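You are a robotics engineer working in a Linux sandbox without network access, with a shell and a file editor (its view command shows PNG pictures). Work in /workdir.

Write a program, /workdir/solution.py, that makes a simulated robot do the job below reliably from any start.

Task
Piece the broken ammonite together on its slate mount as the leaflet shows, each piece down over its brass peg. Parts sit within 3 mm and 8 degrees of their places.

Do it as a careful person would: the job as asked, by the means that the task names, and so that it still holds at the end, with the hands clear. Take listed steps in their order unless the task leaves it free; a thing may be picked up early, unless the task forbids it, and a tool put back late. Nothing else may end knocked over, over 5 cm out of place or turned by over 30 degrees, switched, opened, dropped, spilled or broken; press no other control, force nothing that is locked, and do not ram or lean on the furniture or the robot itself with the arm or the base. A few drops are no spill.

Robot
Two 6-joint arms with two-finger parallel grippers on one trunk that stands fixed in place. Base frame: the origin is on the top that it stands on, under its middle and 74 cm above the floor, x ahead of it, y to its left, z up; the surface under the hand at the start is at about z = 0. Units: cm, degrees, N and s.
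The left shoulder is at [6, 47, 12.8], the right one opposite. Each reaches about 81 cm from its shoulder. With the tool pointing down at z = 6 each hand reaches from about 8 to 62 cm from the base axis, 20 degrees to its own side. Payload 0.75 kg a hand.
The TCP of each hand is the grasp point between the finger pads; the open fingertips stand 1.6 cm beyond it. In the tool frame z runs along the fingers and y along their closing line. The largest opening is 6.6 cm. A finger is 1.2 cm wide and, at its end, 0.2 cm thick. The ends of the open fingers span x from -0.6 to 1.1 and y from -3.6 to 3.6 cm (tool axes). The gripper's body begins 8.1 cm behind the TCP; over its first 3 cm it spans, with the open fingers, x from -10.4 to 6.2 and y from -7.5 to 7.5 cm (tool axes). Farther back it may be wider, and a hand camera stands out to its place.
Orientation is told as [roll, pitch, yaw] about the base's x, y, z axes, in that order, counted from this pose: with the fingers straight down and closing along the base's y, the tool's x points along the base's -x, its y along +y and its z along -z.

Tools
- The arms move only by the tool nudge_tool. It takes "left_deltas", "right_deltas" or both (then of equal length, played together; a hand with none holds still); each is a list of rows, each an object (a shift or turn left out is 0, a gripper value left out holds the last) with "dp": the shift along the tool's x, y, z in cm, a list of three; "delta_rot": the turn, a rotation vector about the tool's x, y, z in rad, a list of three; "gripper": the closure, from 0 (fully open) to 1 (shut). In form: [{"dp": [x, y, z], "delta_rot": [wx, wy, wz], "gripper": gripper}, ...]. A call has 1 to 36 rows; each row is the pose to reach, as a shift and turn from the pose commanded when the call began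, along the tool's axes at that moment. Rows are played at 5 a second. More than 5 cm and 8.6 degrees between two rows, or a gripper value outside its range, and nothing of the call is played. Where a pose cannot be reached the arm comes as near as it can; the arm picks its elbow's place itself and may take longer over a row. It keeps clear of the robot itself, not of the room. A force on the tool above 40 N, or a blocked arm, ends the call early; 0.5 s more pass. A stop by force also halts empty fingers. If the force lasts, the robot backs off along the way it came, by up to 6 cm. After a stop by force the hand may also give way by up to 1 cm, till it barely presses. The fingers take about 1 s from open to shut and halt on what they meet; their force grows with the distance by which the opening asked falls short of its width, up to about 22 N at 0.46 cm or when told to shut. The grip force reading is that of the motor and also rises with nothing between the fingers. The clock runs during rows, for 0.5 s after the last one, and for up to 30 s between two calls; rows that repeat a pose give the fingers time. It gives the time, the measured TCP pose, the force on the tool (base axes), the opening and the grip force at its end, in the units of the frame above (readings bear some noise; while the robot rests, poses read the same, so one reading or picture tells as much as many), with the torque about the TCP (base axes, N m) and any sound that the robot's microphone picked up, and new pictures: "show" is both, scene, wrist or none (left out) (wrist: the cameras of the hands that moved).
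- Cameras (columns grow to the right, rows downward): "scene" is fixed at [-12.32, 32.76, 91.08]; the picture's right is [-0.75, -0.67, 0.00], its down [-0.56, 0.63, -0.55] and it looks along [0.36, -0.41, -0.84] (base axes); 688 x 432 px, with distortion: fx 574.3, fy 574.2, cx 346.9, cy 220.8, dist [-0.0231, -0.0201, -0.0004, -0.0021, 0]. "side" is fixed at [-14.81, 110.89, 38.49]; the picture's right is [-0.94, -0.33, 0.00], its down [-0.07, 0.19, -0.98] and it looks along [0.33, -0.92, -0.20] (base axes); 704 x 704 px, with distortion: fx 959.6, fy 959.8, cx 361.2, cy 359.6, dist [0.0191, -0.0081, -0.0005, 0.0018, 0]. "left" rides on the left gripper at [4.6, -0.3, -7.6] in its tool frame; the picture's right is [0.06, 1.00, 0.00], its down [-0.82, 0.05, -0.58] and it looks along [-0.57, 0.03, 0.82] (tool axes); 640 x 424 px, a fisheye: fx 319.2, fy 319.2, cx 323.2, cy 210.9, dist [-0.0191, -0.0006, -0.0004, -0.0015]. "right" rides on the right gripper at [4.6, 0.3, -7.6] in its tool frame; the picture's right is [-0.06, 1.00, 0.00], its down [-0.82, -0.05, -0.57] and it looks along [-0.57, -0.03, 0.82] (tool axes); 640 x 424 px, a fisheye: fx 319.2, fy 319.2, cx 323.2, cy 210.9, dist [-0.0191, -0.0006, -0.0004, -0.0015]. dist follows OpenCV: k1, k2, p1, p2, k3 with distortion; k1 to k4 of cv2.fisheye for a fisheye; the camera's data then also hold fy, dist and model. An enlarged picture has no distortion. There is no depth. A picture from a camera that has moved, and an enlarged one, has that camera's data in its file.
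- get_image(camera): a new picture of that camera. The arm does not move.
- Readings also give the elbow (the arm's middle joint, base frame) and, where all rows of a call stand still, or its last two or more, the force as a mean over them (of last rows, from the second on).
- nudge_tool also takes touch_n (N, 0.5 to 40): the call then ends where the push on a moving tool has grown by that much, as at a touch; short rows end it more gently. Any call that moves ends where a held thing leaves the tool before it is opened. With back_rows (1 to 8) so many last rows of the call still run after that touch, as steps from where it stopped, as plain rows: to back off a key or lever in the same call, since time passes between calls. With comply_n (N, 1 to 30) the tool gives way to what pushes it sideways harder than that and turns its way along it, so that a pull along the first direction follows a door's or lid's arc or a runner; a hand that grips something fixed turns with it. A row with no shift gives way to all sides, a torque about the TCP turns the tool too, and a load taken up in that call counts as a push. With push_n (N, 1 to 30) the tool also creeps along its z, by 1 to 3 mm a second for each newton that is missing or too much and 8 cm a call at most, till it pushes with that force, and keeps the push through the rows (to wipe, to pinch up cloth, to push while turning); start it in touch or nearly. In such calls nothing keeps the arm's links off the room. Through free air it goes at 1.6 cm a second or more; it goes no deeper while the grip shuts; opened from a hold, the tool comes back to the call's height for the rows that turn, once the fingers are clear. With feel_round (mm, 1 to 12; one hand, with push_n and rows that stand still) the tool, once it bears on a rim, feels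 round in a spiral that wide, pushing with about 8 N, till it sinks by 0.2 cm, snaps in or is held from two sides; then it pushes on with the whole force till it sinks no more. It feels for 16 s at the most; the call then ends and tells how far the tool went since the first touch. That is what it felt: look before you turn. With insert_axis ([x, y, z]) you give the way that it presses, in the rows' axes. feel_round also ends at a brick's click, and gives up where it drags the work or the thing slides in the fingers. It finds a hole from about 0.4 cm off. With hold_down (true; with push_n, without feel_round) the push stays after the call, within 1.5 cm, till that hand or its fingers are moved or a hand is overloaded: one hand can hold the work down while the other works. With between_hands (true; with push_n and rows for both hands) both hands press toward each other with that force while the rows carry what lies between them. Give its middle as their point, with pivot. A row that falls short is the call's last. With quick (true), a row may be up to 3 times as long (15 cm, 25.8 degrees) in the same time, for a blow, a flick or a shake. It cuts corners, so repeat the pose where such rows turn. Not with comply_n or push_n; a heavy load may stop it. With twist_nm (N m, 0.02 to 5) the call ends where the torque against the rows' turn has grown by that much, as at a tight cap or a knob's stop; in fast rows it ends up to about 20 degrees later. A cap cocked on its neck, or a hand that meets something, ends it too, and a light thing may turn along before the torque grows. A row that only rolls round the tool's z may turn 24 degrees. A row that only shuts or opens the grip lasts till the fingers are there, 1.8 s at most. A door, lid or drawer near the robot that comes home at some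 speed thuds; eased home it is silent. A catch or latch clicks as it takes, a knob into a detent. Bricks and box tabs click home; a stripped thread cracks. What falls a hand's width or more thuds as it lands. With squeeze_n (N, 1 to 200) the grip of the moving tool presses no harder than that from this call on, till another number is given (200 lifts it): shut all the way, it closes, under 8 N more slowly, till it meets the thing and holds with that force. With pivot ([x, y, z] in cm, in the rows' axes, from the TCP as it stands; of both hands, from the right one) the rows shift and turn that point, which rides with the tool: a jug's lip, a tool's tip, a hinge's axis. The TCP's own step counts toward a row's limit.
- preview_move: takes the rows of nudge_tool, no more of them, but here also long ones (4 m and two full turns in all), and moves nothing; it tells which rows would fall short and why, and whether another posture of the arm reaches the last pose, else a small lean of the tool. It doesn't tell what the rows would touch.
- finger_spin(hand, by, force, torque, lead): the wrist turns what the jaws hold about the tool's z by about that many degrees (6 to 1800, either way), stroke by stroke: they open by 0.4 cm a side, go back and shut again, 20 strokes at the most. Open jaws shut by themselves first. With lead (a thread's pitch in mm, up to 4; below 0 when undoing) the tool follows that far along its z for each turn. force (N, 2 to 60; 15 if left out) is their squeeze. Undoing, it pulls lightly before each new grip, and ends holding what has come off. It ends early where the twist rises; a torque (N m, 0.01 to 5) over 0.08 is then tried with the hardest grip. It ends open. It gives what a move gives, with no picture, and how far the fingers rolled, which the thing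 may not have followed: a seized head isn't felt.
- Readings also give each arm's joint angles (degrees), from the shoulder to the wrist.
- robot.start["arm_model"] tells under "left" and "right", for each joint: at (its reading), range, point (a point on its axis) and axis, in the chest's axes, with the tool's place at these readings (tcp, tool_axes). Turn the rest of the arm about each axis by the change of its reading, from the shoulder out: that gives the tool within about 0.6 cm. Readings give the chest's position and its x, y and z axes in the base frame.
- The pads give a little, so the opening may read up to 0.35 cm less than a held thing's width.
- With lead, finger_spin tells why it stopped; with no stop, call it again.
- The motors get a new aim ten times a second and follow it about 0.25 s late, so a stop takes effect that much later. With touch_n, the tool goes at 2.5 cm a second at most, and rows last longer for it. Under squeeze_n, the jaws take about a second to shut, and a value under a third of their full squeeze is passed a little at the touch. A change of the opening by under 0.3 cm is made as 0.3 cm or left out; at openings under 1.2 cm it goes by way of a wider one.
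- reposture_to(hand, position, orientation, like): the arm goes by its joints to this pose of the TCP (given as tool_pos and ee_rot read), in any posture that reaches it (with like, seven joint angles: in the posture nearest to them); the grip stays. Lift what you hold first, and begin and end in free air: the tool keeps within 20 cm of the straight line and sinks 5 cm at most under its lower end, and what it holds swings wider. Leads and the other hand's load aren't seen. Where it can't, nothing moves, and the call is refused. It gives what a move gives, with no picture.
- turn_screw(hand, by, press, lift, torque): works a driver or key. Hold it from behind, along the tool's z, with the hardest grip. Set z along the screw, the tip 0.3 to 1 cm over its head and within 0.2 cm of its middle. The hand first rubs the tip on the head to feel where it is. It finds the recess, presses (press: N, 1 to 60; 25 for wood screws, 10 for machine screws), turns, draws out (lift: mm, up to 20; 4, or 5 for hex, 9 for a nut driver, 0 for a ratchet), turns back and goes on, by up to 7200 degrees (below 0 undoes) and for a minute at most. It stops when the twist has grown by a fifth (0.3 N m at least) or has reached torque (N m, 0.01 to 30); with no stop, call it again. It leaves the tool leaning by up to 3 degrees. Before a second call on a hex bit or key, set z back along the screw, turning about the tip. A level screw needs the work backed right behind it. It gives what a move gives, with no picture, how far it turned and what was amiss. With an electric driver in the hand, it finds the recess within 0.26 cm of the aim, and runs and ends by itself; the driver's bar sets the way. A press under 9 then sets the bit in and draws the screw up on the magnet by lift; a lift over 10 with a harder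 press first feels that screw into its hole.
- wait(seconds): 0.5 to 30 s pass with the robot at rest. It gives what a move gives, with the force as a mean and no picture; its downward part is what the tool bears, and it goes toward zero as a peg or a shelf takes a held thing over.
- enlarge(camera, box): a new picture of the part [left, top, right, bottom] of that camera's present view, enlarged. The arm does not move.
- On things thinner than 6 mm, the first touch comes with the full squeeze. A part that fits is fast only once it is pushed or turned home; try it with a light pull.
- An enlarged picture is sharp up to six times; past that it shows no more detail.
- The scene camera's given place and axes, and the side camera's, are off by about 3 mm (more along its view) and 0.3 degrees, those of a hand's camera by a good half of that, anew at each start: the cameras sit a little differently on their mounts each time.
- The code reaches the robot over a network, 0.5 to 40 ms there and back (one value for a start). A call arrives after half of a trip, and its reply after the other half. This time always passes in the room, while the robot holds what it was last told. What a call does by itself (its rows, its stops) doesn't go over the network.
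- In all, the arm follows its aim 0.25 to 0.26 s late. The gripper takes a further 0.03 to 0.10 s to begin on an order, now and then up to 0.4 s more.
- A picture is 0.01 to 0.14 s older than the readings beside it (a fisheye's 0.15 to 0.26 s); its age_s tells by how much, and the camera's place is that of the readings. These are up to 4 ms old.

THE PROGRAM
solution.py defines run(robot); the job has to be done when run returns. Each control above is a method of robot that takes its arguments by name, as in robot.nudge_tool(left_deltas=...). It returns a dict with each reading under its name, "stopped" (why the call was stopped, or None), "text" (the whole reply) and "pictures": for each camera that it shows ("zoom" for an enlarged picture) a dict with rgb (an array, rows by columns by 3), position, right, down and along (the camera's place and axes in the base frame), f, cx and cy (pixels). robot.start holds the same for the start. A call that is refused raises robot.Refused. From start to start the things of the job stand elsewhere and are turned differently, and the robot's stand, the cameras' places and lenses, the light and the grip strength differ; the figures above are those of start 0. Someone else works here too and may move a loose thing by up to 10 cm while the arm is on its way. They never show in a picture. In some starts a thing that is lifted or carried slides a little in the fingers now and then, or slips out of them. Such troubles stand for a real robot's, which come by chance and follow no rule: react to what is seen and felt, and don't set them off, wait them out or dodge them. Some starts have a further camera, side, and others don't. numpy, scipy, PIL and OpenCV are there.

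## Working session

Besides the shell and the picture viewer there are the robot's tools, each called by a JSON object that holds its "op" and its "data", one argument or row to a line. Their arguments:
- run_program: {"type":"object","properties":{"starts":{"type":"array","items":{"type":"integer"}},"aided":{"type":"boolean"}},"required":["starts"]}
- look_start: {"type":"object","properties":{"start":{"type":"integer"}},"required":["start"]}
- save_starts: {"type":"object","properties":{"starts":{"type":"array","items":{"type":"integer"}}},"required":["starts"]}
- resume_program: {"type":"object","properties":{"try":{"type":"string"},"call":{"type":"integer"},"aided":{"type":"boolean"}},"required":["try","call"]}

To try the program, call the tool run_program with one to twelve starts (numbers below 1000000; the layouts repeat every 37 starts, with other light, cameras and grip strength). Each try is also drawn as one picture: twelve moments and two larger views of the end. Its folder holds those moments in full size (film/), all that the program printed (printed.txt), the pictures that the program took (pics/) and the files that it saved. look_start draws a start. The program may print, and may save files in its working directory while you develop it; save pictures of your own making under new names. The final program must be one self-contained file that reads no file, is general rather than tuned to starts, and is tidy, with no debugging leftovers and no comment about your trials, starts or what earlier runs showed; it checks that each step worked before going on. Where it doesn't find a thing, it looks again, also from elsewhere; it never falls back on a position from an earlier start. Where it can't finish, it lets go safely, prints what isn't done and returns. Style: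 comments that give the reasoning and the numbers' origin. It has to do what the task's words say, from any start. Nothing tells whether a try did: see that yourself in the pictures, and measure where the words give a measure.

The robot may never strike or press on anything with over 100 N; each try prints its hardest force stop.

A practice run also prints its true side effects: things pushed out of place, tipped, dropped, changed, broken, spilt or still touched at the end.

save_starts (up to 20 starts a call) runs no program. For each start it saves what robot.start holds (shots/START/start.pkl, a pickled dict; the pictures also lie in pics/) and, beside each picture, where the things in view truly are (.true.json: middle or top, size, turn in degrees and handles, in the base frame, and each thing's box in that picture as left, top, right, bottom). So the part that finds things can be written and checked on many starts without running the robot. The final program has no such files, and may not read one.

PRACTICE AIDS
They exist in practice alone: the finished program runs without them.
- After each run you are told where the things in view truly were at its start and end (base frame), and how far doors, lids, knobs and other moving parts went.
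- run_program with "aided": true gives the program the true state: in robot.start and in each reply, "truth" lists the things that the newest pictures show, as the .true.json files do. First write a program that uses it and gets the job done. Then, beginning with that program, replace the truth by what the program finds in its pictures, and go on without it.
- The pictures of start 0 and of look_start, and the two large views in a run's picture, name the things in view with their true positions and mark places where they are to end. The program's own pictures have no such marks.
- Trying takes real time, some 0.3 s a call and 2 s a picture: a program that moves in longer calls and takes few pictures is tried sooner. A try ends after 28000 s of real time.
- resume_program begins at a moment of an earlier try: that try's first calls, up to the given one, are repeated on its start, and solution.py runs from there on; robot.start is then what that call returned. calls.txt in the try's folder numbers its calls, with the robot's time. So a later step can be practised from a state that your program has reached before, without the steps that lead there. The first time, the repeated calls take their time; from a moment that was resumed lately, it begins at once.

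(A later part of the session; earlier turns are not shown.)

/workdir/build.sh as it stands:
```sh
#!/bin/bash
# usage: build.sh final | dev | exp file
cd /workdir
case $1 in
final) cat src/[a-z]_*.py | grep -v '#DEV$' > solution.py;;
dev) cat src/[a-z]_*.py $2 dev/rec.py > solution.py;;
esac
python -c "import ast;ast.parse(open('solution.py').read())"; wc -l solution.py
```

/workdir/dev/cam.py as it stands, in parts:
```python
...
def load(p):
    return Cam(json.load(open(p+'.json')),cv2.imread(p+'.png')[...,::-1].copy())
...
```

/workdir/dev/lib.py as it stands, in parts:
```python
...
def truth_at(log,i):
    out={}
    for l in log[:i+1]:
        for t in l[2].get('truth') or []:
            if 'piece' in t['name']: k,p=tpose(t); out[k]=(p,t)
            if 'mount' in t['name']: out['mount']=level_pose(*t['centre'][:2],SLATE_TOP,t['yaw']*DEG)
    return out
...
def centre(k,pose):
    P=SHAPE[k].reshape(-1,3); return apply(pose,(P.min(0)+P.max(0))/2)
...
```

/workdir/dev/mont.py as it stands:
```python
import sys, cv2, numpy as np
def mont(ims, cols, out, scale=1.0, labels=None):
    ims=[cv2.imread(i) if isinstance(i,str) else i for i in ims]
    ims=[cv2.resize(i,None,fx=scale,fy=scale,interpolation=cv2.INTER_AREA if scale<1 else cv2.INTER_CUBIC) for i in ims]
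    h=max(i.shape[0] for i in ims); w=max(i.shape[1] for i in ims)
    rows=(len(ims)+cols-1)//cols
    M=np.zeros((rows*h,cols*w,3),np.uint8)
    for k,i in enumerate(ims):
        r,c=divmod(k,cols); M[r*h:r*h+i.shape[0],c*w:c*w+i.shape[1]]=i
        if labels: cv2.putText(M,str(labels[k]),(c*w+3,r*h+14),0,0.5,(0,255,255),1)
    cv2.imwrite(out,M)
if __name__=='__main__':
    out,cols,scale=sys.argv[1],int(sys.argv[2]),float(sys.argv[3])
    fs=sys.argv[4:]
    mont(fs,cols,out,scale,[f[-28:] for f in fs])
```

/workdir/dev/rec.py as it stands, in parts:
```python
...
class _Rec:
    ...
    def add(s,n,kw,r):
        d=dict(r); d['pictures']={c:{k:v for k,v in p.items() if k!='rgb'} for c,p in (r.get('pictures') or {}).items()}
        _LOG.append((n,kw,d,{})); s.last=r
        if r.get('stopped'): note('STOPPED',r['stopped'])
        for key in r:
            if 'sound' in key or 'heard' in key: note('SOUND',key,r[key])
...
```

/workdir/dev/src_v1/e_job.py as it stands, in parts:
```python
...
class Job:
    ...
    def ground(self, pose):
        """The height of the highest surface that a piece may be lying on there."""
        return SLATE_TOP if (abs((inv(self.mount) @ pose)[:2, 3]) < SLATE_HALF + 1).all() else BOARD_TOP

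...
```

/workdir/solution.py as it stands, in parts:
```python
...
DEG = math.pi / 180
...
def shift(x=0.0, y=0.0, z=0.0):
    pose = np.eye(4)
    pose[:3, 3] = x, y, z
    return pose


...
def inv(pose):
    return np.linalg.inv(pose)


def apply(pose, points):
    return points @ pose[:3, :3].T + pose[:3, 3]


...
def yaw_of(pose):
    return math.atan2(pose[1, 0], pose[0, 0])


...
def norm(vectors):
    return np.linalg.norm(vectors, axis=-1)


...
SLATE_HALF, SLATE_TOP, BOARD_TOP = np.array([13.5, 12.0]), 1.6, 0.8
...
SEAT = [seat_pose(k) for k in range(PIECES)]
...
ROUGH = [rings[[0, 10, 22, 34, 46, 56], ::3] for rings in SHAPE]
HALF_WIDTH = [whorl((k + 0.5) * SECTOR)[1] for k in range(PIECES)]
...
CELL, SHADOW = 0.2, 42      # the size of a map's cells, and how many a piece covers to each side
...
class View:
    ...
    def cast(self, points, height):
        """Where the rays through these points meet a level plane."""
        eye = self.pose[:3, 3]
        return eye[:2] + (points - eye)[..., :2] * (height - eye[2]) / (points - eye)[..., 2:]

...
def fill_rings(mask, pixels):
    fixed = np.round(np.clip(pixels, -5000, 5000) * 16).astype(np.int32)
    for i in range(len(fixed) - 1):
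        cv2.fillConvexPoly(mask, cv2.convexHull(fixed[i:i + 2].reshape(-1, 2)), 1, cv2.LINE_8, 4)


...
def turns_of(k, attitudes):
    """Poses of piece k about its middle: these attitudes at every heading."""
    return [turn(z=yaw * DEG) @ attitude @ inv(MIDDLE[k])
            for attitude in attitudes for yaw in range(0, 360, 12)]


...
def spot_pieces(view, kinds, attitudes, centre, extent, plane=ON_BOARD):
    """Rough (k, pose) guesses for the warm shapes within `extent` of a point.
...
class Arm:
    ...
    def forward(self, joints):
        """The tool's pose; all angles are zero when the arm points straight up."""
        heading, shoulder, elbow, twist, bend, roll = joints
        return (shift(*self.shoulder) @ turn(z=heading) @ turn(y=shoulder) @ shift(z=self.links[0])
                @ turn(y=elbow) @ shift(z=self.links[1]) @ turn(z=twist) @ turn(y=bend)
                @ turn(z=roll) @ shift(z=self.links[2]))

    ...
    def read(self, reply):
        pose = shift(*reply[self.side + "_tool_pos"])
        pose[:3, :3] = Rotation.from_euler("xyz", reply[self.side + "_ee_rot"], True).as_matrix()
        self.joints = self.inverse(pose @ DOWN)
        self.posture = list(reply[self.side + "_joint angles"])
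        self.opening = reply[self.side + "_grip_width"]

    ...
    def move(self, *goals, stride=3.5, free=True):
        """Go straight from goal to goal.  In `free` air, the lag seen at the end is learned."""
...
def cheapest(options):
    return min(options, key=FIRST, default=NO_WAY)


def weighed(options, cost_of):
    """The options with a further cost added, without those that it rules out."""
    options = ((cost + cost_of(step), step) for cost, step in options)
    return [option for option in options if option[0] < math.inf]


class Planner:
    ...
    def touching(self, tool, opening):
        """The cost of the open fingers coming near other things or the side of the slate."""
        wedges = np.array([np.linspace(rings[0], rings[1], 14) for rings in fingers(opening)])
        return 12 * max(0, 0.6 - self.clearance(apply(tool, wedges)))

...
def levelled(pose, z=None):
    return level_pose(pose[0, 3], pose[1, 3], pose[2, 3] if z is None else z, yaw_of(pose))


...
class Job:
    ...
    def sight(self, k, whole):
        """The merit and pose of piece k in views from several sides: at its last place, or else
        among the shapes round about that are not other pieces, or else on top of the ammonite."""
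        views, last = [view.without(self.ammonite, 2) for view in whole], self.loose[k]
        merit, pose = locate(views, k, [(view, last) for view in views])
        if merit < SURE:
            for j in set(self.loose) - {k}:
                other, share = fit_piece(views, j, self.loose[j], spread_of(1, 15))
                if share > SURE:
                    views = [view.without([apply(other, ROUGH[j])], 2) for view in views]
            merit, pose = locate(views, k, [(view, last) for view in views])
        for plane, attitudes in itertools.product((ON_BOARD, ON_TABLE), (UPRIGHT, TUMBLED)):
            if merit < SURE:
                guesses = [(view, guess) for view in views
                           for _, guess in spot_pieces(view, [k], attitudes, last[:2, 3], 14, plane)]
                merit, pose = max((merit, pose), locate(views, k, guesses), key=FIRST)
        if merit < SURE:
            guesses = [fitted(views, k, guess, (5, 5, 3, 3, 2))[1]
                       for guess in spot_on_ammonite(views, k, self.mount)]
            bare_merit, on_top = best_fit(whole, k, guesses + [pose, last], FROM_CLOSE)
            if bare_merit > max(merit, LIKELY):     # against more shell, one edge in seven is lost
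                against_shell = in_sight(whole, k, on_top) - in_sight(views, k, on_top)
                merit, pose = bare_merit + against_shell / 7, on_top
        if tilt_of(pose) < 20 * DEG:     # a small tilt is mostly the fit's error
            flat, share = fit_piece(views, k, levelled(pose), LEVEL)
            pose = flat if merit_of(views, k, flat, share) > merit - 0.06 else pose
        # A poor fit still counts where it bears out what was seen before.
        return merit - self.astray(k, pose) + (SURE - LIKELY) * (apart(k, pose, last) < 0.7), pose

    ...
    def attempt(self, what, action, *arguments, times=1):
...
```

{"op": "run_program", "data": {
  "starts": [183,185,186,188,189,190],
  "aided": true
}}

```text
start 183: the program ran to its end; ended at 1046 s after 489 calls; force stops 0; side effects: none; picture: runs/026_start183/film.png
truly, at the start (base frame, cm): slate mount middle [33.1, 8.5, 1.8], turned -94.0 degrees; ammonite piece middle [36.9, -24.7, 2.8], turned -30.0 degrees; ammonite piece middle [45.8, 38.1, 2.7], turned 100.0 degrees; ammonite piece middle [27.1, 35.4, 2.5], turned -156.0 degrees; ammonite piece middle [26.3, -14.3, 2.4], turned 70.0 degrees; ammonite piece middle [43.8, -15.8, 2.2], turned 170.0 degrees; ammonite piece middle [43.2, 28.2, 2.1], turned -45.0 degrees; ammonite piece middle [25.7, -24.7, 2.0], turned -30.0 degrees; ammonite piece middle [28.9, 43.7, 1.9], turned -43.0 degrees; ammonite piece middle [36.3, 28.1, 1.8], turned -63.0 degrees; duster middle [29.7, -44.6, 2.3], its own corners [[35.3, -43.7, 0.1], [30.0, -53.4, 0.8], [25.6, -53.2, 0.1], [31.3, -33.8, 0.9]], 19% lying open; fossil board middle [33.5, 36.5, 0.4], turned -90.0 degrees; fossil board middle [33.5, -18.5, 0.4],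 turned -90.0 degrees
truly, at the end (base frame, cm): slate mount middle [33.1, 8.5, 1.8], turned -94.0 degrees; ammonite piece middle [27.1, 4.4, 3.6], turned 124.0 degrees; ammonite piece middle [26.5, 12.3, 3.5], turned 72.0 degrees; ammonite piece middle [31.7, 17.0, 3.3], turned 19.0 degrees; ammonite piece middle [38.0, 15.9, 3.2], turned -33.0 degrees; ammonite piece middle [40.7, 10.8, 3.0], turned -83.0 degrees; ammonite piece middle [38.6, 6.1, 2.9], turned -137.0 degrees; ammonite piece middle [34.0, 5.0, 2.8], turned 171.0 degrees; ammonite piece middle [30.8, 7.6, 2.7], turned 119.0 degrees; ammonite piece middle [30.8, 11.4, 2.6], turned 68.0 degrees; duster middle [29.7, -44.6, 2.3], its own corners [[35.3, -43.7, 0.1], [30.0, -53.4, 0.8], [25.6, -53.2, 0.1], [31.3, -33.8, 0.9]], 19% lying open; fossil board middle [33.5, 36.5, 0.4], turned -90.0 degrees; fossil board middle [33.5, -18.5, 0.4], turned -90.0 degrees
piece 5: it has slid too far in the fingers
piece 7: it has swung in the fingers on its way down
piece 9: its seat is not to be seen where it was, or not within reach
All nine pieces sit on their pegs.
calls 490 pics 142 cpu 58

start 185: the program ran to its end; ended at 979 s after 465 calls; force stops 0; side effects: none; picture: runs/026_start185/film.png
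truly, at the start (base frame, cm): slate mount middle [32.5, -6.0, 1.8], turned -90.0 degrees; ammonite piece middle [43.2, -37.7, 2.8], turned -158.0 degrees; ammonite piece middle [39.3, 26.0, 2.7], turned 10.0 degrees; ammonite piece middle [26.1, 17.4, 2.5], turned -110.0 degrees; ammonite piece middle [24.3, -26.7, 2.4], turned 166.0 degrees; ammonite piece middle [36.5, -28.0, 2.2], turned -146.0 degrees; ammonite piece middle [42.8, 18.2, 2.1], turned 39.0 degrees; ammonite piece middle [25.8, -39.7, 2.0], turned -30.0 degrees; ammonite piece middle [29.1, 27.4, 1.9], turned 46.0 degrees; ammonite piece middle [34.7, 11.3, 1.8], turned -33.0 degrees; fossil board middle [33.5, 21.5, 0.4], turned -90.0 degrees; ammonite leaflet middle [61.5, -7.1, 13.3], turned -91.0 degrees; fossil board middle [33.5, -33.5, 0.4], turned -90.0 degrees
truly, at the end (base frame, cm): slate mount middle [32.5, -6.0, 1.8], turned -90.0 degrees; ammonite piece middle [26.7, -10.5, 3.6], turned 128.0 degrees; ammonite piece middle [25.7, -2.6, 3.5], turned 76.0 degrees; ammonite piece middle [30.6, 2.5, 3.3], turned 24.0 degrees; ammonite piece middle [36.9, 1.8, 3.2], turned -28.0 degrees; ammonite piece middle [39.9, -3.1, 3.0], turned -80.0 degrees; ammonite piece middle [38.1, -7.9, 2.9], turned -132.0 degrees; ammonite piece middle [33.7, -9.4, 2.8], turned 176.0 degrees; ammonite piece middle [30.3, -7.0, 2.7], turned 126.0 degrees; ammonite piece middle [30.0, -3.2, 2.6], turned 74.0 degrees; duster middle [29.7, -59.6, 2.3], its own corners [[35.3, -58.7, 0.1], [30.1, -68.4, 0.8], [25.6, -68.2, 0.1], [31.3, -48.8, 0.9]], 19% lying open; fossil board middle [33.5, -33.5, 0.4], turned -90.0 degrees; fossil board middle [33.5, 21.5, 0.4], turned -90.0 degrees
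piece 1: it has slid too far in the fingers
piece 2: it has slid too far in the fingers
piece 6: its seat is not to be seen where it was, or not within reach
All nine pieces sit on their pegs.
calls 466 pics 145 cpu 69

start 186: the program ran to its end; ended at 1063 s after 477 calls; force stops 0; side effects: none; picture: runs/026_start186/film.png
truly, at the start (base frame, cm): slate mount middle [32.5, -6.0, 1.8], turned -90.0 degrees; ammonite piece middle [39.0, -39.3, 2.8], turned -15.0 degrees; ammonite piece middle [39.9, 26.0, 2.7], turned 6.0 degrees; ammonite piece middle [26.1, 18.4, 2.5], turned -114.0 degrees; ammonite piece middle [17.2, -27.4, 1.6], turned -44.0 degrees; ammonite piece middle [36.6, -29.4, 2.2], turned -127.0 degrees; ammonite piece middle [39.9, 12.8, 2.1], turned 103.0 degrees; ammonite piece middle [26.2, -40.5, 2.0], turned -30.0 degrees; ammonite piece middle [27.4, 28.6, 1.9], turned 156.0 degrees; ammonite piece middle [34.3, 17.0, 1.8], turned -79.0 degrees; fossil board middle [33.7, 22.0, 0.4], turned -94.0 degrees; ammonite leaflet middle [59.9, -2.0, 13.3], turned -88.0 degrees; fossil board middle [33.9, -34.3, 0.4], turned -90.0 degrees
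truly, at the end (base frame, cm): slate mount middle [32.5, -6.0, 1.8], turned -90.0 degrees; ammonite piece middle [26.7, -10.4, 3.6], turned 128.0 degrees; ammonite piece middle [25.6, -2.6, 3.5], turned 76.0 degrees; ammonite piece middle [30.6, 2.4, 3.3], turned 21.0 degrees; ammonite piece middle [36.9, 1.8, 3.2], turned -28.0 degrees; ammonite piece middle [39.9, -3.1, 3.0], turned -79.0 degrees; ammonite piece middle [38.1, -7.9, 2.9], turned -132.0 degrees; ammonite piece middle [33.8, -9.4, 2.8], turned 176.0 degrees; ammonite piece middle [30.3, -7.0, 2.7], turned 124.0 degrees; ammonite piece middle [30.0, -3.2, 2.6], turned 73.0 degrees; duster middle [29.7, -59.6, 2.3], its own corners [[35.3, -58.7, 0.1], [30.0, -68.4, 0.8], [25.6, -68.2, 0.1], [31.3, -48.8, 0.9]], 19% lying open; fossil board middle [33.9, -34.3, 0.4], turned -90.0 degrees; fossil board middle [33.7, 22.0, 0.4], turned -94.0 degrees
piece 1: its seat is not to be seen where it was, or not within reach
piece 2: it has slid too far in the fingers
piece 8: it has swung in the fingers on its way down
piece 8: the left arm stopped: stopped in row 8 (left hand): the held thing left the tool; the commanded pose is now the measured one
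All nine pieces sit on their pegs.
calls 478 pics 150 cpu 92

start 188: the program ran to its end; ended at 1000 s after 462 calls; force stops 0; side effects: none; picture: runs/026_start188/film.png
truly, at the start (base frame, cm): slate mount middle [34.4, -5.0, 1.8], turned -90.0 degrees; ammonite piece middle [45.2, -38.8, 2.8], turned 169.0 degrees; ammonite piece middle [36.1, 27.8, 2.7], turned 133.0 degrees; ammonite piece middle [26.1, 17.4, 2.5], turned -110.0 degrees; ammonite piece middle [21.1, -24.8, 2.4], turned 130.0 degrees; ammonite piece middle [36.4, -23.0, 2.2], turned 16.0 degrees; ammonite piece middle [44.1, 14.4, 2.1], turned 138.0 degrees; ammonite piece middle [25.8, -38.9, 2.0], turned -27.0 degrees; ammonite piece middle [26.7, 27.7, 1.9], turned 160.0 degrees; ammonite piece middle [33.6, 15.5, 1.8], turned 60.0 degrees; fossil board middle [33.5, 21.5, 0.4], turned -90.0 degrees; ammonite leaflet middle [62.1, 1.0, 13.3], turned -88.0 degrees; fossil board middle [33.3, -32.3, 0.4], turned -87.0 degrees
truly, at the end (base frame, cm): slate mount middle [34.4, -5.0, 1.8], turned -90.0 degrees; ammonite piece middle [28.6, -9.3, 3.6], turned 128.0 degrees; ammonite piece middle [27.5, -1.7, 3.5], turned 76.0 degrees; ammonite piece middle [32.5, 3.4, 3.3], turned 24.0 degrees; ammonite piece middle [38.9, 2.6, 3.2], turned -28.0 degrees; ammonite piece middle [41.8, -2.3, 3.0], turned -80.0 degrees; ammonite piece middle [40.0, -7.0, 2.9], turned -132.0 degrees; ammonite piece middle [35.6, -8.4, 2.8], turned 176.0 degrees; ammonite piece middle [32.1, -6.0, 2.7], turned 125.0 degrees; ammonite piece middle [31.9, -2.2, 2.6], turned 72.0 degrees; duster middle [29.7, -59.6, 2.3], its own corners [[35.3, -58.7, 0.1], [30.1, -68.4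, 0.8], [25.6, -68.2, 0.1], [31.3, -48.8, 0.9]], 19% lying open; fossil board middle [33.3, -32.3, 0.4], turned -87.0 degrees; fossil board middle [33.5, 21.5, 0.4], turned -90.0 degrees
piece 7: it has swung in the fingers on its way down
piece 8: it has swung in the fingers on its way down
piece 9: its seat is not to be seen where it was, or not within reach
All nine pieces sit on their pegs.
calls 463 pics 142 cpu 70

start 189: the program ran to its end; ended at 1030 s after 461 calls; force stops 0; side effects: none; picture: runs/026_start189/film.png
truly, at the start (base frame, cm): slate mount middle [33.5, 4.8, 1.8], turned -87.0 degrees; ammonite piece middle [44.1, -28.8, 2.8], turned -119.0 degrees; ammonite piece middle [36.5, 37.3, 2.7], turned 20.0 degrees; ammonite piece middle [26.0, 27.7, 2.5], turned -110.0 degrees; ammonite piece middle [13.2, -16.5, 1.6], turned 114.0 degrees; ammonite piece middle [34.2, -28.9, 2.2], turned 70.0 degrees; ammonite piece middle [41.9, 24.9, 2.1], turned 27.0 degrees; ammonite piece middle [26.3, -29.0, 2.0], turned -33.0 degrees; ammonite piece middle [25.3, 37.1, 1.9], turned 44.0 degrees; ammonite piece middle [34.3, 26.9, 1.8], turned -75.0 degrees; duster middle [29.7, -49.6, 2.3], its own corners [[35.3, -48.7, 0.1], [30.0, -58.4, 0.8], [25.6, -58.2, 0.1], [31.3, -38.8, 0.9]], 19% lying open; fossil board middle [33.3, 31.8, 0.4], turned -90.0 degrees; fossil board middle [34.3, -23.3, 0.4], turned -93.0 degrees; ammonite leaflet middle [60.4, 8.3, 13.3], turned -87.0 degrees
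truly, at the end (base frame, cm): slate mount middle [33.5, 4.8, 1.8], turned -87.0 degrees; ammonite piece middle [27.9, 0.1, 3.6], turned 131.0 degrees; ammonite piece middle [26.5, 7.9, 3.5], turned 79.0 degrees; ammonite piece middle [31.3, 13.1, 3.3], turned 27.0 degrees; ammonite piece middle [37.5, 12.7, 3.2], turned -26.0 degrees; ammonite piece middle [40.8, 8.0, 3.0], turned -77.0 degrees; ammonite piece middle [39.2, 3.0, 2.9], turned -130.0 degrees; ammonite piece middle [34.9, 1.5, 2.8], turned 179.0 degrees; ammonite piece middle [31.3, 3.6, 2.7], turned 125.0 degrees; ammonite piece middle [30.9, 7.4, 2.6], turned 75.0 degrees; duster middle [29.7, -49.6, 2.3], its own corners [[35.3, -48.7, 0.1], [30.0, -58.4, 0.8], [25.6, -58.2, 0.1], [31.3, -38.8, 0.9]], 19% lying open; fossil board middle [33.3, 31.9, 0.4], turned -90.0 degrees; fossil board middle [34.3, -23.3, 0.4], turned -93.0 degrees
piece 1: it has slid too far in the fingers
piece 5: it has swung in the fingers on its way down
piece 8: its seat is not to be seen where it was, or not within reach
piece 9: the right arm stopped: stopped in row 5 (right hand): the held thing left the tool; the commanded pose is now the measured one
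All nine pieces sit on their pegs.
calls 462 pics 144 cpu 82

start 190: the program ran to its end; ended at 939 s after 444 calls; force stops 0; side effects: none; picture: runs/026_start190/film.png
truly, at the start (base frame, cm): slate mount middle [32.5, -1.0, 1.8], turned -90.0 degrees; ammonite piece middle [43.0, -32.9, 2.8], turned 33.0 degrees; ammonite piece middle [45.2, 33.9, 2.7], turned -84.0 degrees; ammonite piece middle [34.7, 29.5, 2.5], turned 68.0 degrees; ammonite piece middle [13.4, -18.9, 1.6], turned 100.0 degrees; ammonite piece middle [29.5, -24.0, 2.2], turned 65.0 degrees; ammonite piece middle [44.7, 17.9, 2.1], turned 98.0 degrees; ammonite piece middle [25.7, -34.7, 2.0], turned -30.0 degrees; ammonite piece middle [26.5, 22.9, 1.9], turned -44.0 degrees; ammonite piece middle [37.1, 16.5, 1.8], turned -122.0 degrees; ammonite leaflet middle [59.5, -1.3, 13.3], turned -87.0 degrees; fossil board middle [33.5, -28.5, 0.4], turned -90.0 degrees; fossil board middle [33.5, 26.5, 0.4], turned -90.0 degrees
truly, at the end (base frame, cm): slate mount middle [32.5, -1.0, 1.8], turned -90.0 degrees; ammonite piece middle [26.7, -5.5, 3.6], turned 128.0 degrees; ammonite piece middle [25.7, 2.3, 3.5], turned 76.0 degrees; ammonite piece middle [30.6, 7.4, 3.3], turned 24.0 degrees; ammonite piece middle [36.9, 6.7, 3.2], turned -28.0 degrees; ammonite piece middle [39.9, 1.8, 3.0], turned -80.0 degrees; ammonite piece middle [38.1, -3.0, 2.9], turned -135.0 degrees; ammonite piece middle [33.7, -4.4, 2.8], turned 176.0 degrees; ammonite piece middle [30.3, -2.0, 2.7], turned 126.0 degrees; ammonite piece middle [30.0, 1.8, 2.6], turned 73.0 degrees; duster middle [29.7, -54.6, 2.3], its own corners [[35.3, -53.7, 0.1], [30.0, -63.4, 0.8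], [25.6, -63.2, 0.1], [31.3, -43.8, 0.9]], 19% lying open; fossil board middle [33.5, -28.5, 0.4], turned -90.0 degrees; fossil board middle [33.5, 26.5, 0.4], turned -90.0 degrees
piece 1: it has slid too far in the fingers
piece 3: it has swung in the fingers on its way down
piece 6: its seat is not to be seen where it was, or not within reach
All nine pieces sit on their pegs.
calls 445 pics 136 cpu 65
```

```bash
cd /workdir; cp -r src dev/src_v6; ./build.sh final; awk 'length>100 {n++} length>102 {print FILENAME":"FNR": "length} END{print n" lines >100"}' solution.py; grep -n -i -E "note\(|keep\(|trial|start [0-9]|earlier run|debug|truth" solution.py; python - <<'E'
import ast,re,collections
s=open('solution.py').read(); t=ast.parse(s)
names=collections.Counter(re.findall(r'[A-Za-z_][A-Za-z_0-9]*',re.sub(r'#.*','',re.sub(r'"""[\s\S]*?"""','',s))))
defs=set()
for n in ast.walk(t):
    if isinstance(n,(ast.FunctionDef,ast.ClassDef)): defs.add(n.name)
    if isinstance(n,ast.Name) and isinstance(n.ctx,ast.Store): defs.add(n.id)
    if isinstance(n,ast.Attribute) and isinstance(n.ctx,ast.Store): defs.add(n.attr)
    if isinstance(n,ast.arg): defs.add(n.arg)
    if isinstance(n,ast.alias): defs.add((n.asname or n.name).split('.')[0])
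print('used once:',[d for d in defs if names[d]<2])
for f in ast.walk(t):
    if isinstance(f,ast.FunctionDef):
        st={n.id for n in ast.walk(f) if isinstance(n,ast.Name) and isinstance(n.ctx,ast.Store)}|{a.arg for a in f.args.args}
        ld={n.id for n in ast.walk(f) if isinstance(n,ast.Name) and isinstance(n.ctx,ast.Load)}
        if st-ld-{'_'}: print(f.name,st-ld-{'_'})
L=s.split('\n')
for i,l in enumerate(L):
    if l.startswith('# -----'): print(i+1,[bool(x) for x in L[i-3:i]],len(l))
E
cd dev; python - <<'E'
from lib import *
R=[]
for d in sorted(glob.glob('../runs/01[245]*')+glob.glob('../runs/02[46]*')):
    log=pickle.load(open(d+'/log.pkl','rb')); T=truth_at(log,len(log))
    for k in range(9):
        S=T['mount']@SEAT[k]; r=apply(inv(S),np.array(T[k][1]['centre']))-centre(k,np.eye(4))
        if norm(r[:2])<1: R.append([k,math.remainder(yaw_of(T[k][0])-yaw_of(S),2*math.pi)/DEG,*r])
R=np.array(R); print(len(R),'yaw hist',collections.Counter(np.round(abs(R[:,1])).astype(int).tolist()))
dev=np.concatenate([norm(R[R[:,0]==k,2:]-R[R[:,0]==k,2:].mean(0)) for k in range(9)]); print('dev from mean pos',np.percentile(dev,[50,90,99,100]))
E
```

```text
1594 solution.py
solution.py:1569: 105
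solution.py:1592: 103
17 lines >100
499:        trials = [(k, shift(*middle, plane) @ pose) for k in kinds for pose in turns_of(k, attitudes)]
501:        for k, pose in trials:
505:        scores = np.reshape(scores, (len(trials), -1)) / 2
510:                k, pose = trials[i]
used once: ['run']
27 [True, False, False] 95
82 [True, False, False] 96
180 [True, False, False] 95
578 [True, False, False] 95
812 [True, False, False] 95
1057 [True, True, False] 95
440 yaw hist Counter({0: 236, 1: 165, 2: 25, 3: 9, 4: 3, 5: 2})
dev from mean pos [0.07 0.12 0.17 0.21]
```

```bash
cd /workdir && for f in src/*.py; do grep -v '#DEV$' $f | awk -v f=$f 'length>100 {print f": "$0}'; done; grep -n '^# ----' src/*.py | cut -c1-30,80-; tail -c 30 src/d_plan.py | od -c | tail -3
```

```text
src/a_model.py: """Piece the broken ammonite together on its slate mount, smallest piece first (as the leaflet says).
src/b_vision.py:         fill_rings(cells, (self.cast(apply(pose, ROUGH[k]), middle[2]) - middle[:2]) / CELL + SHADOW)
src/b_vision.py:     between = 0.5 * (left[at] - right[at]) / np.minimum(left[at] - 2 * middle[at] + right[at], -1e-9)
src/b_vision.py:     return max((fit for fit in fits if fit.good), key=lambda fit: fit.hits * fit.share, default=None)
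src/b_vision.py:         trials = [(k, shift(*middle, plane) @ pose) for k in kinds for pose in turns_of(k, attitudes)]
src/c_arm.py:             rows = [dict(dp=t[:3].tolist(), delta_rot=t[3:].tolist(), **row_options) for t in twists]
src/c_arm.py:         return np.array([1, norm((self.forward(joints)[:3, 3] - self.shoulder)[:2]) / 50, 1, 1, 1, 1])
src/d_plan.py:                 cost += detour + cheapest(weighed(onward, partial(self.crowding, spot @ resting)))[0]
src/d_plan.py:             picks.append(cheapest(weighed([(cost, step._replace(opening=2 * HALF_WIDTH[self.k] + gap))
src/e_job.py:                            for _, guess in spot_pieces(view, [k], attitudes, last[:2, 3], 14, plane)]
src/e_job.py:         """Take the push off, open no wider than the next whorl allows, and draw the fingers back."""
src/e_job.py:         if abs(arm.pose[2, 1]) > 0.7:   # a tipped piece sinks off the lower finger as that slides out
src/e_job.py:             arm.move(shift(*-2 * HALF_WIDTH[k] * arm.pose[:2, 2]) @ arm.pose, stride=0.3, free=False)
src/e_job.py:         """A piece that clings to a finger comes off when one of its ends is pressed on the ground."""
src/e_job.py:         drift = np.zeros(2)     # friction takes the hand aside on its way down, much alike each time
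src/e_job.py:             if not (self.attempt(what, self.advance, k) or self.attempt(what, self.recover, k, times=4)):
src/e_job.py:         print("Not done: pieces", [k + 1 for k in job.unseated], "(1 is the smallest) are not seated.")
src/a_model.py:27:# -------------------------------------- poses
src/a_model.py:82:# ------------------------ shapes of the things
src/b_vision.py:1:# ------------------------------------- seeing
src/c_arm.py:2:# --------------------------------------- arms
src/d_plan.py:2:# ----------------------------------- planning
src/e_job.py:2:# ------------------------------------ the job
0000000   s   e   a   t   "   )  \n                                   r
0000020   e   t   u   r   n       b   e   s   t   [   1   ]  \n
0000036
```

```bash
cd /workdir && python - <<'E'
import re,glob
R={'a_model':[('''"""Piece the broken ammonite together on its slate mount, smallest piece first (as the leaflet says).''','''"""Piece the broken ammonite together on its slate mount, smallest piece first, as in the leaflet.''')],
'b_vision':[('''        fill_rings(cells, (self.cast(apply(pose, ROUGH[k]), middle[2]) - middle[:2]) / CELL + SHADOW)
''','''        outline = self.cast(apply(pose, ROUGH[k]), middle[2]) - middle[:2]
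        fill_rings(cells, outline / CELL + SHADOW)
'''),('''    between = 0.5 * (left[at] - right[at]) / np.minimum(left[at] - 2 * middle[at] + right[at], -1e-9)
''','''    between = 0.5 * (left - right)[at] / np.minimum((left - 2 * middle + right)[at], -1e-9)
'''),('''    return max((fit for fit in fits if fit.good), key=lambda fit: fit.hits * fit.share, default=None)
''','''    fits = [fit for fit in fits if fit.good]
    return max(fits, key=lambda fit: fit.hits * fit.share, default=None)
'''),('''        trials = [(k, shift(*middle, plane) @ pose) for k in kinds for pose in turns_of(k, attitudes)]
''','''        options = [(k, shift(*middle, plane) @ pose)
                   for k in kinds for pose in turns_of(k, attitudes)]
'''),('for k, pose in trials:','for k, pose in options:'),('(len(trials), -1)','(len(options), -1)'),('k, pose = trials[i]','k, pose = options[i]')],
'c_arm':[('''            rows = [dict(dp=t[:3].tolist(), delta_rot=t[3:].tolist(), **row_options) for t in twists]
''','''            rows = [dict(dp=twist[:3].tolist(), delta_rot=twist[3:].tolist(), **row_options)
                    for twist in twists]
'''),('''        return np.array([1, norm((self.forward(joints)[:3, 3] - self.shoulder)[:2]) / 50, 1, 1, 1, 1])
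''','''        reach = norm((self.forward(joints)[:3, 3] - self.shoulder)[:2])
        return np.array([1, reach / 50, 1, 1, 1, 1])
''')],
'd_plan':[('''                cost += detour + cheapest(weighed(onward, partial(self.crowding, spot @ resting)))[0]
                cost += self.touching(spot @ attitude @ step.tool, 2 * HALF_WIDTH[self.k] + 1.3)
                best = cheapest([best, (cost, step._replace(place=spot @ attitude))])
''','''                cost += cheapest(weighed(onward, partial(self.crowding, spot @ resting)))[0]
                cost += self.touching(spot @ attitude @ step.tool, 2 * HALF_WIDTH[self.k] + 1.3)
                best = cheapest([best, (cost + detour, step._replace(place=spot @ attitude))])
'''),('''            picks.append(cheapest(weighed([(cost, step._replace(opening=2 * HALF_WIDTH[self.k] + gap))
                                           for gap in (2.0, 1.3, 0.8)], self.pinching)))
''','''            openings = [(cost, step._replace(opening=2 * HALF_WIDTH[self.k] + gap))
                        for gap in (2.0, 1.3, 0.8)]
            picks.append(cheapest(weighed(openings, self.pinching)))
''')],
'e_job':[('''                guesses = [(view, guess) for view in views
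                           for _, guess in spot_pieces(view, [k], attitudes, last[:2, 3], 14, plane)]
''','''                guesses = [(view, guess) for view in views for _, guess in
                           spot_pieces(view, [k], attitudes, last[:2, 3], 14, plane)]
'''),('"""Take the push off, open no wider than the next whorl allows, and draw the fingers back."""','"""Take the push off, open no wider than the next whorl allows, and draw back."""'),
('''        if abs(arm.pose[2, 1]) > 0.7:   # a tipped piece sinks off the lower finger as that slides out
            self.loose[k] = levelled(self.loose[k], SLATE_TOP)
            arm.move(shift(*-2 * HALF_WIDTH[k] * arm.pose[:2, 2]) @ arm.pose, stride=0.3, free=False)
''','''        if abs(arm.pose[2, 1]) > 0.7:   # a tipped piece sinks as the lower finger slides out
            self.loose[k] = levelled(self.loose[k], SLATE_TOP)
            level_back = shift(*-2 * HALF_WIDTH[k] * arm.pose[:2, 2])
            arm.move(level_back @ arm.pose, stride=0.3, free=False)
'''),('"""A piece that clings to a finger comes off when one of its ends is pressed on the ground."""','"""A piece that clings to a finger comes off when one end is pressed on the ground."""'),
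('drift = np.zeros(2)     # friction takes the hand aside on its way down, much alike each time','drift = np.zeros(2)     # friction takes the hand aside on its way down, alike each time'),
('''            if not (self.attempt(what, self.advance, k) or self.attempt(what, self.recover, k, times=4)):
''','''            if not (self.attempt(what, self.advance, k)
                    or self.attempt(what, self.recover, k, times=4)):
'''),('''        print("Not done: pieces", [k + 1 for k in job.unseated], "(1 is the smallest) are not seated.")
''','''        left = ", ".join(str(k + 1) for k in job.unseated)
        print(f"Not done: these pieces are not seated (1 is the smallest): {left}.")
''')]}
for n,L in R.items():
    p=f'src/{n}.py'; s=open(p).read()
    for a,b in L:
        assert s.count(a)==1,a
        s=s.replace(a,b)
    s=re.sub(r'(?m)^# -{20,} (.*)$',lambda m:'# '+'-'*(97-len(m[1]))+' '+m[1],s)
    s=s.strip('\n')+('\n' if n=='e_job' else '\n\n\n')
    open(p,'w').write(s)
E
./build.sh final; awk 'length>100' solution.py; ./build.sh dev dev/exp5.py
```

```text
1604 solution.py
1688 solution.py
```

{"op": "run_program", "data": {
  "starts": [165,191,192,193,194,195],
  "aided": true
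}}

```text
start 165: the program ran to its end; ended at 1230 s after 503 calls; force stops 0; side effects: none; picture: runs/027_start165/film.png
truly, at the start (base frame, cm): slate mount middle [31.8, -5.6, 1.8], turned -90.0 degrees; ammonite piece middle [36.2, -39.4, 2.8], turned 131.0 degrees; ammonite piece middle [45.3, 27.2, 2.7], turned -120.0 degrees; ammonite piece middle [26.1, 17.4, 2.5], turned -110.0 degrees; ammonite piece middle [20.1, -28.7, 2.4], turned -172.0 degrees; ammonite piece middle [31.7, -26.4, 2.2], turned 48.0 degrees; ammonite piece middle [42.3, 16.3, 2.1], turned 80.0 degrees; ammonite piece middle [26.1, -38.7, 2.0], turned -179.0 degrees; ammonite piece middle [26.7, 27.7, 1.9], turned 160.0 degrees; ammonite piece middle [34.2, 21.2, 1.8], turned 18.0 degrees; fossil board middle [33.5, 21.5, 0.4], turned -90.0 degrees; ammonite leaflet middle [61.0, -4.1, 13.3], turned -92.0 degrees; fossil board middle [33.2, -34.8, 0.4], turned -86.0 degrees
truly, at the end (base frame, cm): slate mount middle [31.8, -5.6, 1.8], turned -90.0 degrees; ammonite piece middle [36.2, -39.4, 2.8], turned 131.0 degrees; ammonite piece middle [45.3, 27.2, 2.7], turned -120.0 degrees; ammonite piece middle [26.1, 17.5, 2.5], turned -110.0 degrees; ammonite piece middle [20.1, -28.7, 2.4], turned -172.0 degrees; ammonite piece middle [39.1, -2.7, 3.0], turned -80.0 degrees; ammonite piece middle [37.4, -7.6, 2.9], turned -131.0 degrees; ammonite piece middle [33.0, -8.9, 2.8], turned 176.0 degrees; ammonite piece middle [29.6, -6.6, 2.7], turned 125.0 degrees; ammonite piece middle [29.3, -2.8, 2.6], turned 73.0 degrees; duster middle [29.7, -59.6, 2.3], its own corners [[35.3, -58.7, 0.1], [30.1, -68.4, 0.8], [25.6, -68.2, 0.1], [31.3, -48.8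, 0.9]], 19% lying open; fossil board middle [33.2, -34.8, 0.4], turned -86.0 degrees; fossil board middle [33.5, 21.6, 0.4], turned -90.0 degrees
piece 1: injected drop
piece 2: injected drop
piece 2: the fingers did not get down beside it
piece 3: injected drop
piece 4: injected drop
piece 4: the fingers did not get down beside it
piece 5: injected drop
five done
Not done: these pieces are not seated (1 is the smallest): 6, 7, 8, 9.
calls 504 pics 147 cpu 154

start 191: the program ran to its end; ended at 1286 s after 540 calls; force stops 0; side effects: none; picture: runs/027_start191/film.png
truly, at the start (base frame, cm): slate mount middle [29.8, -1.5, 1.8], turned -88.0 degrees; ammonite piece middle [40.8, -35.9, 2.8], turned -38.0 degrees; ammonite piece middle [40.4, 31.8, 2.7], turned 61.0 degrees; ammonite piece middle [26.5, 20.1, 2.5], turned 132.0 degrees; ammonite piece middle [17.8, -21.2, 2.0], turned -133.0 degrees; ammonite piece middle [27.0, -26.8, 2.2], turned 44.0 degrees; ammonite piece middle [42.2, 21.2, 2.1], turned 82.0 degrees; ammonite piece middle [25.7, -34.7, 2.0], turned -30.0 degrees; ammonite piece middle [31.0, 28.8, 1.9], turned 79.0 degrees; ammonite piece middle [35.0, 17.7, 1.8], turned 28.0 degrees; ammonite leaflet middle [60.1, -0.3, 13.3], turned -93.0 degrees; fossil board middle [33.5, -28.5, 0.4], turned -90.0 degrees; fossil board middle [33.3, 26.2, 0.4], turned -88.0 degrees
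truly, at the end (base frame, cm): slate mount middle [29.8, -1.5, 1.8], turned -88.0 degrees; ammonite piece middle [40.8, -36.0, 2.8], turned -37.0 degrees; ammonite piece middle [40.4, 31.8, 2.7], turned 61.0 degrees; ammonite piece middle [26.3, 20.2, 2.5], turned 129.0 degrees; ammonite piece middle [17.5, -22.2, 2.0], turned -135.0 degrees; ammonite piece middle [37.1, 1.7, 3.0], turned -80.0 degrees; ammonite piece middle [35.4, -3.2, 2.9], turned -129.0 degrees; ammonite piece middle [31.1, -4.8, 2.8], turned -179.0 degrees; ammonite piece middle [27.6, -2.5, 2.7], turned 128.0 degrees; ammonite piece middle [27.2, 1.2, 2.6], turned 74.0 degrees; duster middle [29.7, -54.6, 2.3], its own corners [[35.3, -53.7, 0.1], [30.0, -63.4, 0.8], [25.6, -63.2, 0.1], [31.3, -43.8, 0.9]], 19% lying open; fossil board middle [33.4, -28.7, 0.4], turned -89.0 degrees; fossil board middle [33.3, 26.2, 0.4], turned -88.0 degrees
piece 1: injected drop
piece 2: injected drop
piece 3: injected drop
piece 3: the fingers did not get down beside it
piece 4: injected drop
piece 4: no hand can take it from where it lies to its seat
piece 4: no hand can take it from where it lies to its seat
piece 4: the fingers did not get down beside it
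piece 5: injected drop
piece 5: the fingers did not get down beside it
five done
Not done: these pieces are not seated (1 is the smallest): 6, 7, 8, 9.
calls 541 pics 162 cpu 169

start 192: the program ran to its end; ended at 919 s after 419 calls; force stops 0; side effects: none; picture: runs/027_start192/film.png
truly, at the start (base frame, cm): slate mount middle [32.5, -6.0, 1.8], turned -90.0 degrees; ammonite piece middle [47.4, -39.8, 2.7], turned 57.0 degrees; ammonite piece middle [42.4, 25.3, 2.7], turned -114.0 degrees; ammonite piece middle [26.7, 15.5, 2.5], turned 111.0 degrees; ammonite piece middle [25.3, -25.7, 2.4], turned 172.0 degrees; ammonite piece middle [43.1, -24.9, 2.2], turned 20.0 degrees; ammonite piece middle [40.5, 14.2, 2.1], turned 75.0 degrees; ammonite piece middle [25.8, -39.7, 2.0], turned -30.0 degrees; ammonite piece middle [28.8, 27.1, 1.9], turned 14.0 degrees; ammonite piece middle [34.5, 18.1, 1.8], turned -71.0 degrees; fossil board middle [33.2, 22.9, 0.4], turned -86.0 degrees; fossil board middle [33.5, -33.5, 0.4], turned -90.0 degrees; ammonite leaflet middle [60.3, -2.7, 13.3], turned -84.0 degrees
truly, at the end (base frame, cm): slate mount middle [32.5, -6.0, 1.8], turned -90.0 degrees; ammonite piece middle [47.4, -39.7, 2.7], turned 56.0 degrees; ammonite piece middle [42.4, 25.3, 2.7], turned -114.0 degrees; ammonite piece middle [26.5, 15.7, 2.5], turned 108.0 degrees; ammonite piece middle [23.1, -22.8, 2.3], turned 121.0 degrees; ammonite piece middle [39.9, -3.1, 3.0], turned -81.0 degrees; ammonite piece middle [38.1, -8.0, 2.9], turned -131.0 degrees; ammonite piece middle [33.7, -9.3, 2.8], turned 179.0 degrees; ammonite piece middle [30.3, -7.0, 2.7], turned 125.0 degrees; ammonite piece middle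 [30.0, -3.2, 2.6], turned 72.0 degrees; duster middle [29.7, -59.6, 2.3], its own corners [[35.3, -58.7, 0.1], [30.1, -68.4, 0.8], [25.6, -68.2, 0.1], [31.3, -48.8, 0.9]], 19% lying open; fossil board middle [33.5, -33.4, 0.4], turned -90.0 degrees; fossil board middle [33.2, 23.0, 0.4], turned -86.0 degrees
piece 1: injected drop
piece 2: injected drop
piece 2: the left arm stopped: stopped in row 6 (left hand): the held thing left the tool; the commanded pose is now the measured one
piece 3: the right arm stopped: stopped in row 6 (right hand): the held thing left the tool; the commanded pose is now the measured one
piece 4: injected drop
piece 4: the left arm stopped: stopped in row 5 (left hand): the held thing left the tool; the commanded pose is now the measured one
piece 5: injected drop
five done
Not done: these pieces are not seated (1 is the smallest): 6, 7, 8, 9.
calls 420 pics 131 cpu 69

start 193: the program ran to its end; ended at 1384 s after 572 calls; force stops 0; side effects: none; picture: runs/027_start193/film.png
truly, at the start (base frame, cm): slate mount middle [24.9, 4.2, 1.8], turned -171.0 degrees; ammonite piece middle [38.6, -28.5, 2.8], turned -15.0 degrees; ammonite piece middle [39.4, 35.9, 2.7], turned 10.0 degrees; ammonite piece middle [26.1, 27.4, 2.5], turned -110.0 degrees; ammonite piece middle [26.5, -16.3, 2.4], turned 21.0 degrees; ammonite piece middle [43.9, -14.3, 2.2], turned 158.0 degrees; ammonite piece middle [40.8, 24.7, 2.1], turned -111.0 degrees; ammonite piece middle [25.7, -29.7, 2.0], turned -30.0 degrees; ammonite piece middle [26.7, 37.7, 1.9], turned 160.0 degrees; ammonite piece middle [34.5, 26.6, 1.8], turned -75.0 degrees; fossil board middle [33.5, 31.5, 0.4], turned -90.0 degrees; fossil board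 middle [33.5, -23.5, 0.4], turned -90.0 degrees; ammonite leaflet middle [61.8, 5.7, 13.3], turned -92.0 degrees
truly, at the end (base frame, cm): slate mount middle [24.9, 4.2, 1.8], turned -171.0 degrees; ammonite piece middle [38.6, -28.5, 2.8], turned -15.0 degrees; ammonite piece middle [39.3, 35.9, 2.7], turned 10.0 degrees; ammonite piece middle [26.1, 27.3, 2.5], turned -110.0 degrees; ammonite piece middle [26.5, -16.3, 2.4], turned 21.0 degrees; ammonite piece middle [28.9, -2.7, 3.0], turned -161.0 degrees; ammonite piece middle [23.9, -1.7, 2.9], turned 147.0 degrees; ammonite piece middle [21.8, 2.5, 2.8], turned 96.0 degrees; ammonite piece middle [23.6, 6.3, 2.7], turned 43.0 degrees; ammonite piece middle [27.2, 7.1, 2.6], turned -10.0 degrees; duster middle [29.7, -49.6, 2.3], its own corners [[35.3, -48.7, 0.1], [30.0, -58.4, 0.8], [25.6, -58.2, 0.1], [31.3, -38.8, 0.9]], 19% lying open; fossil board middle [33.5, 31.5, 0.4], turned -90.0 degrees; fossil board middle [33.5, -23.5, 0.4], turned -90.0 degrees
piece 1: injected drop
piece 2: injected drop
piece 2: the fingers did not get down beside it
piece 2: the left arm stopped: stopped in row 6 (left hand): the held thing left the tool; the commanded pose is now the measured one
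piece 2: the left arm stopped: out of reach
piece 2: the left arm stopped: out of reach
piece 2: the left arm stopped: out of reach
piece 2: the fingers did not get down beside it
piece 3: injected drop
piece 4: injected drop
piece 5: injected drop
five done
Not done: these pieces are not seated (1 is the smallest): 6, 7, 8, 9.
calls 573 pics 170 cpu 190

start 194: the program ran to its end; ended at 806 s after 368 calls; force stops 0; side effects: none; picture: runs/027_start194/film.png
truly, at the start (base frame, cm): slate mount middle [30.4, -6.9, 1.8], turned -90.0 degrees; ammonite piece middle [37.7, -41.2, 2.8], turned 18.0 degrees; ammonite piece middle [43.5, 27.2, 2.7], turned -31.0 degrees; ammonite piece middle [26.5, 16.9, 2.5], turned -106.0 degrees; ammonite piece middle [26.4, -30.6, 2.4], turned 108.0 degrees; ammonite piece middle [40.9, -28.3, 2.2], turned -144.0 degrees; ammonite piece middle [43.1, 15.9, 2.1], turned 120.0 degrees; ammonite piece middle [25.8, -39.7, 2.0], turned -30.0 degrees; ammonite piece middle [25.9, 25.8, 1.9], turned 167.0 degrees; ammonite piece middle [34.7, 12.6, 1.8], turned -94.0 degrees; fossil board middle [33.5, 21.6, 0.4], turned -86.0 degrees; ammonite leaflet middle [59.3, -9.6, 13.3], turned -92.0 degrees; fossil board middle [33.5, -33.5, 0.4], turned -90.0 degrees
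truly, at the end (base frame, cm): slate mount middle [30.4, -6.9, 1.8], turned -90.0 degrees; ammonite piece middle [37.7, -41.3, 2.8], turned 18.0 degrees; ammonite piece middle [43.5, 27.2, 2.7], turned -30.0 degrees; ammonite piece middle [26.5, 16.8, 2.5], turned -105.0 degrees; ammonite piece middle [26.4, -30.7, 2.4], turned 108.0 degrees; ammonite piece middle [37.8, -4.0, 3.0], turned -79.0 degrees; ammonite piece middle [36.0, -8.9, 2.9], turned -131.0 degrees; ammonite piece middle [31.6, -10.2, 2.8], turned 176.0 degrees; ammonite piece middle [28.2, -7.9, 2.7], turned 124.0 degrees; ammonite piece middle [27.9, -4.2, 2.6], turned 72.0 degrees; duster middle [29.7, -59.6, 2.3], its own corners [[35.3, -58.7, 0.1], [30.1, -68.4, 0.8], [25.6, -68.2, 0.1], [31.3, -48.8, 0.9]], 19% lying open; fossil board middle [33.5, -33.5, 0.4], turned -90.0 degrees; fossil board middle [33.5, 21.5, 0.4], turned -85.0 degrees
piece 1: injected drop
piece 2: injected drop
piece 3: injected drop
piece 4: injected drop
piece 5: injected drop
five done
Not done: these pieces are not seated (1 is the smallest): 6, 7, 8, 9.
calls 369 pics 109 cpu 53

start 195: the program ran to its end; ended at 1057 s after 446 calls; force stops 0; side effects: none; picture: runs/027_start195/film.png
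truly, at the start (base frame, cm): slate mount middle [28.6, -8.4, 1.8], turned 2.0 degrees; ammonite piece middle [39.3, -40.9, 2.8], turned 6.0 degrees; ammonite piece middle [39.4, 25.9, 2.7], turned 10.0 degrees; ammonite piece middle [27.3, 18.7, 2.5], turned 72.0 degrees; ammonite piece middle [21.6, -28.2, 2.4], turned -31.0 degrees; ammonite piece middle [32.1, -29.7, 2.2], turned 160.0 degrees; ammonite piece middle [40.8, 13.3, 2.1], turned 10.0 degrees; ammonite piece middle [25.7, -39.7, 2.0], turned -30.0 degrees; ammonite piece middle [28.5, 28.7, 1.9], turned -88.0 degrees; ammonite piece middle [44.2, 7.1, 1.0], turned 8.0 degrees; fossil board middle [33.5, 21.5, 0.4], turned -90.0 degrees; fossil board middle [33.5, -33.5, 0.4], turned -90.0 degrees; ammonite leaflet middle [62.2, -4.9, 13.3], turned -88.0 degrees
truly, at the end (base frame, cm): slate mount middle [28.6, -8.4, 1.8], turned 2.0 degrees; ammonite piece middle [39.3, -40.9, 2.8], turned 6.0 degrees; ammonite piece middle [39.4, 25.9, 2.7], turned 10.0 degrees; ammonite piece middle [27.3, 18.7, 2.5], turned 72.0 degrees; ammonite piece middle [21.6, -28.2, 2.4], turned -31.0 degrees; ammonite piece middle [25.5, -1.1, 3.0], turned 12.0 degrees; ammonite piece middle [30.4, -2.7, 2.9], turned -40.0 degrees; ammonite piece middle [32.0, -7.0, 2.8], turned -93.0 degrees; ammonite piece middle [29.6, -10.6, 2.7], turned -143.0 degrees; ammonite piece middle [25.9, -11.0, 2.6], turned 164.0 degrees; duster middle [29.7, -59.6, 2.3], its own corners [[35.3, -58.7, 0.1], [30.0, -68.4, 0.8], [25.6, -68.2, 0.1], [31.3, -48.8, 0.9]], 19% lying open; fossil board middle [33.5, -33.5, 0.4], turned -90.0 degrees; fossil board middle [33.5, 21.5, 0.4], turned -90.0 degrees
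piece 1: injected drop
piece 1: the fingers did not get down beside it
piece 2: injected drop
piece 2: it has slid too far in the fingers
piece 3: injected drop
piece 4: injected drop
piece 5: injected drop
five done
Not done: these pieces are not seated (1 is the smallest): 6, 7, 8, 9.
calls 447 pics 136 cpu 86
```

```bash
cd /workdir; cd dev; grep -E "SETBACK|PLAN|sight" ../runs/027_start193/notes.txt | grep -B4 -A3 "out of reach" | cut -c1-110; python - <<'E' 2>&1 | cut -c1-250
from lib import *
log=pickle.load(open(f'../runs/027_start193/log.pkl','rb'))
for i,l in enumerate(log):
    t=[x for x in l[2].get('text','').split('\n') if 'out of reach' in x]
    if t: print(i,t[0][58:],l[2]['left_tool_pos'],l[2]['left_ee_rot'],l[2]['left_joint angles'])
E
```

```text
[153] SETBACK piece 2 the left arm stopped: stopped in row 6 (left hand): the held thing left the tool; the co
[167] sight 1 0.95 [25.11 19.53  1.15] tilt 98.25 roll 98.31 moved 3.70
[167] PLAN 1 left lean 12.44 opening 3.09 [18.2  -4.82  2.21] tilt 39.00
[172] sight 1 0.98 [25.13 19.5   1.19] tilt 96.32 roll 96.37 moved 0.13
[182] SETBACK piece 2 the left arm stopped: out of reach
[205] sight 1 0.89 [25.25 19.48  1.09] tilt 98.41 roll 98.47 moved 0.16
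[205] PLAN 1 left lean 12.84 opening 3.09 [18.22 -4.85  2.21] tilt 39.00
[210] sight 1 0.97 [25.27 19.49  1.17] tilt 96.17 roll 96.21 moved 0.17
[219] SETBACK piece 2 the left arm stopped: out of reach
[242] sight 1 0.96 [25.37 19.52  1.11] tilt 98.57 roll 98.64 moved 0.14
[242] PLAN 1 left lean 12.91 opening 3.09 [18.21 -4.83  2.21] tilt 39.00
[247] sight 1 0.98 [25.38 19.5   1.12] tilt 95.79 roll 95.83 moved 0.12
[257] SETBACK piece 2 the left arm stopped: out of reach
[279] sight 1 0.96 [25.43 19.36  1.15] tilt 98.50 roll 98.57 moved 0.09
[279] PLAN 1 left lean 11.91 opening 3.09 [13.49 10.58  2.21] tilt 39.00
[283] sight 1 0.99 [25.41 19.38  1.15] tilt 98.11 roll 98.17 moved 0.04
182 row 1 (row 1: the arm would meet the robot's body; short by 0.3 cm and 0.0 degrees) [17.64, -5.64, 5.64] [53.6, 5.8, -74.2] [93.4, 59.2, 0.0, 41.6, -49.1, 101.9, 15.8]
219 row 3 (row 3: the arm would meet the robot's body; short by 0.7 cm and 0.0 degrees) [17.55, -5.7, 7.08] [55.1, 6.8, -74.4] [93.8, 59.5, 0.0, 39.0, -50.8, 104.3, 13.0]
257 row 1 (row 1: the arm would meet the robot's body; short by 0.4 cm and 0.0 degrees) [17.2, -5.59, 8.85] [53.8, 5.5, -74.8] [94.0, 56.4, 0.0, 40.9, -50.0, 104.0, 13.3]
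```

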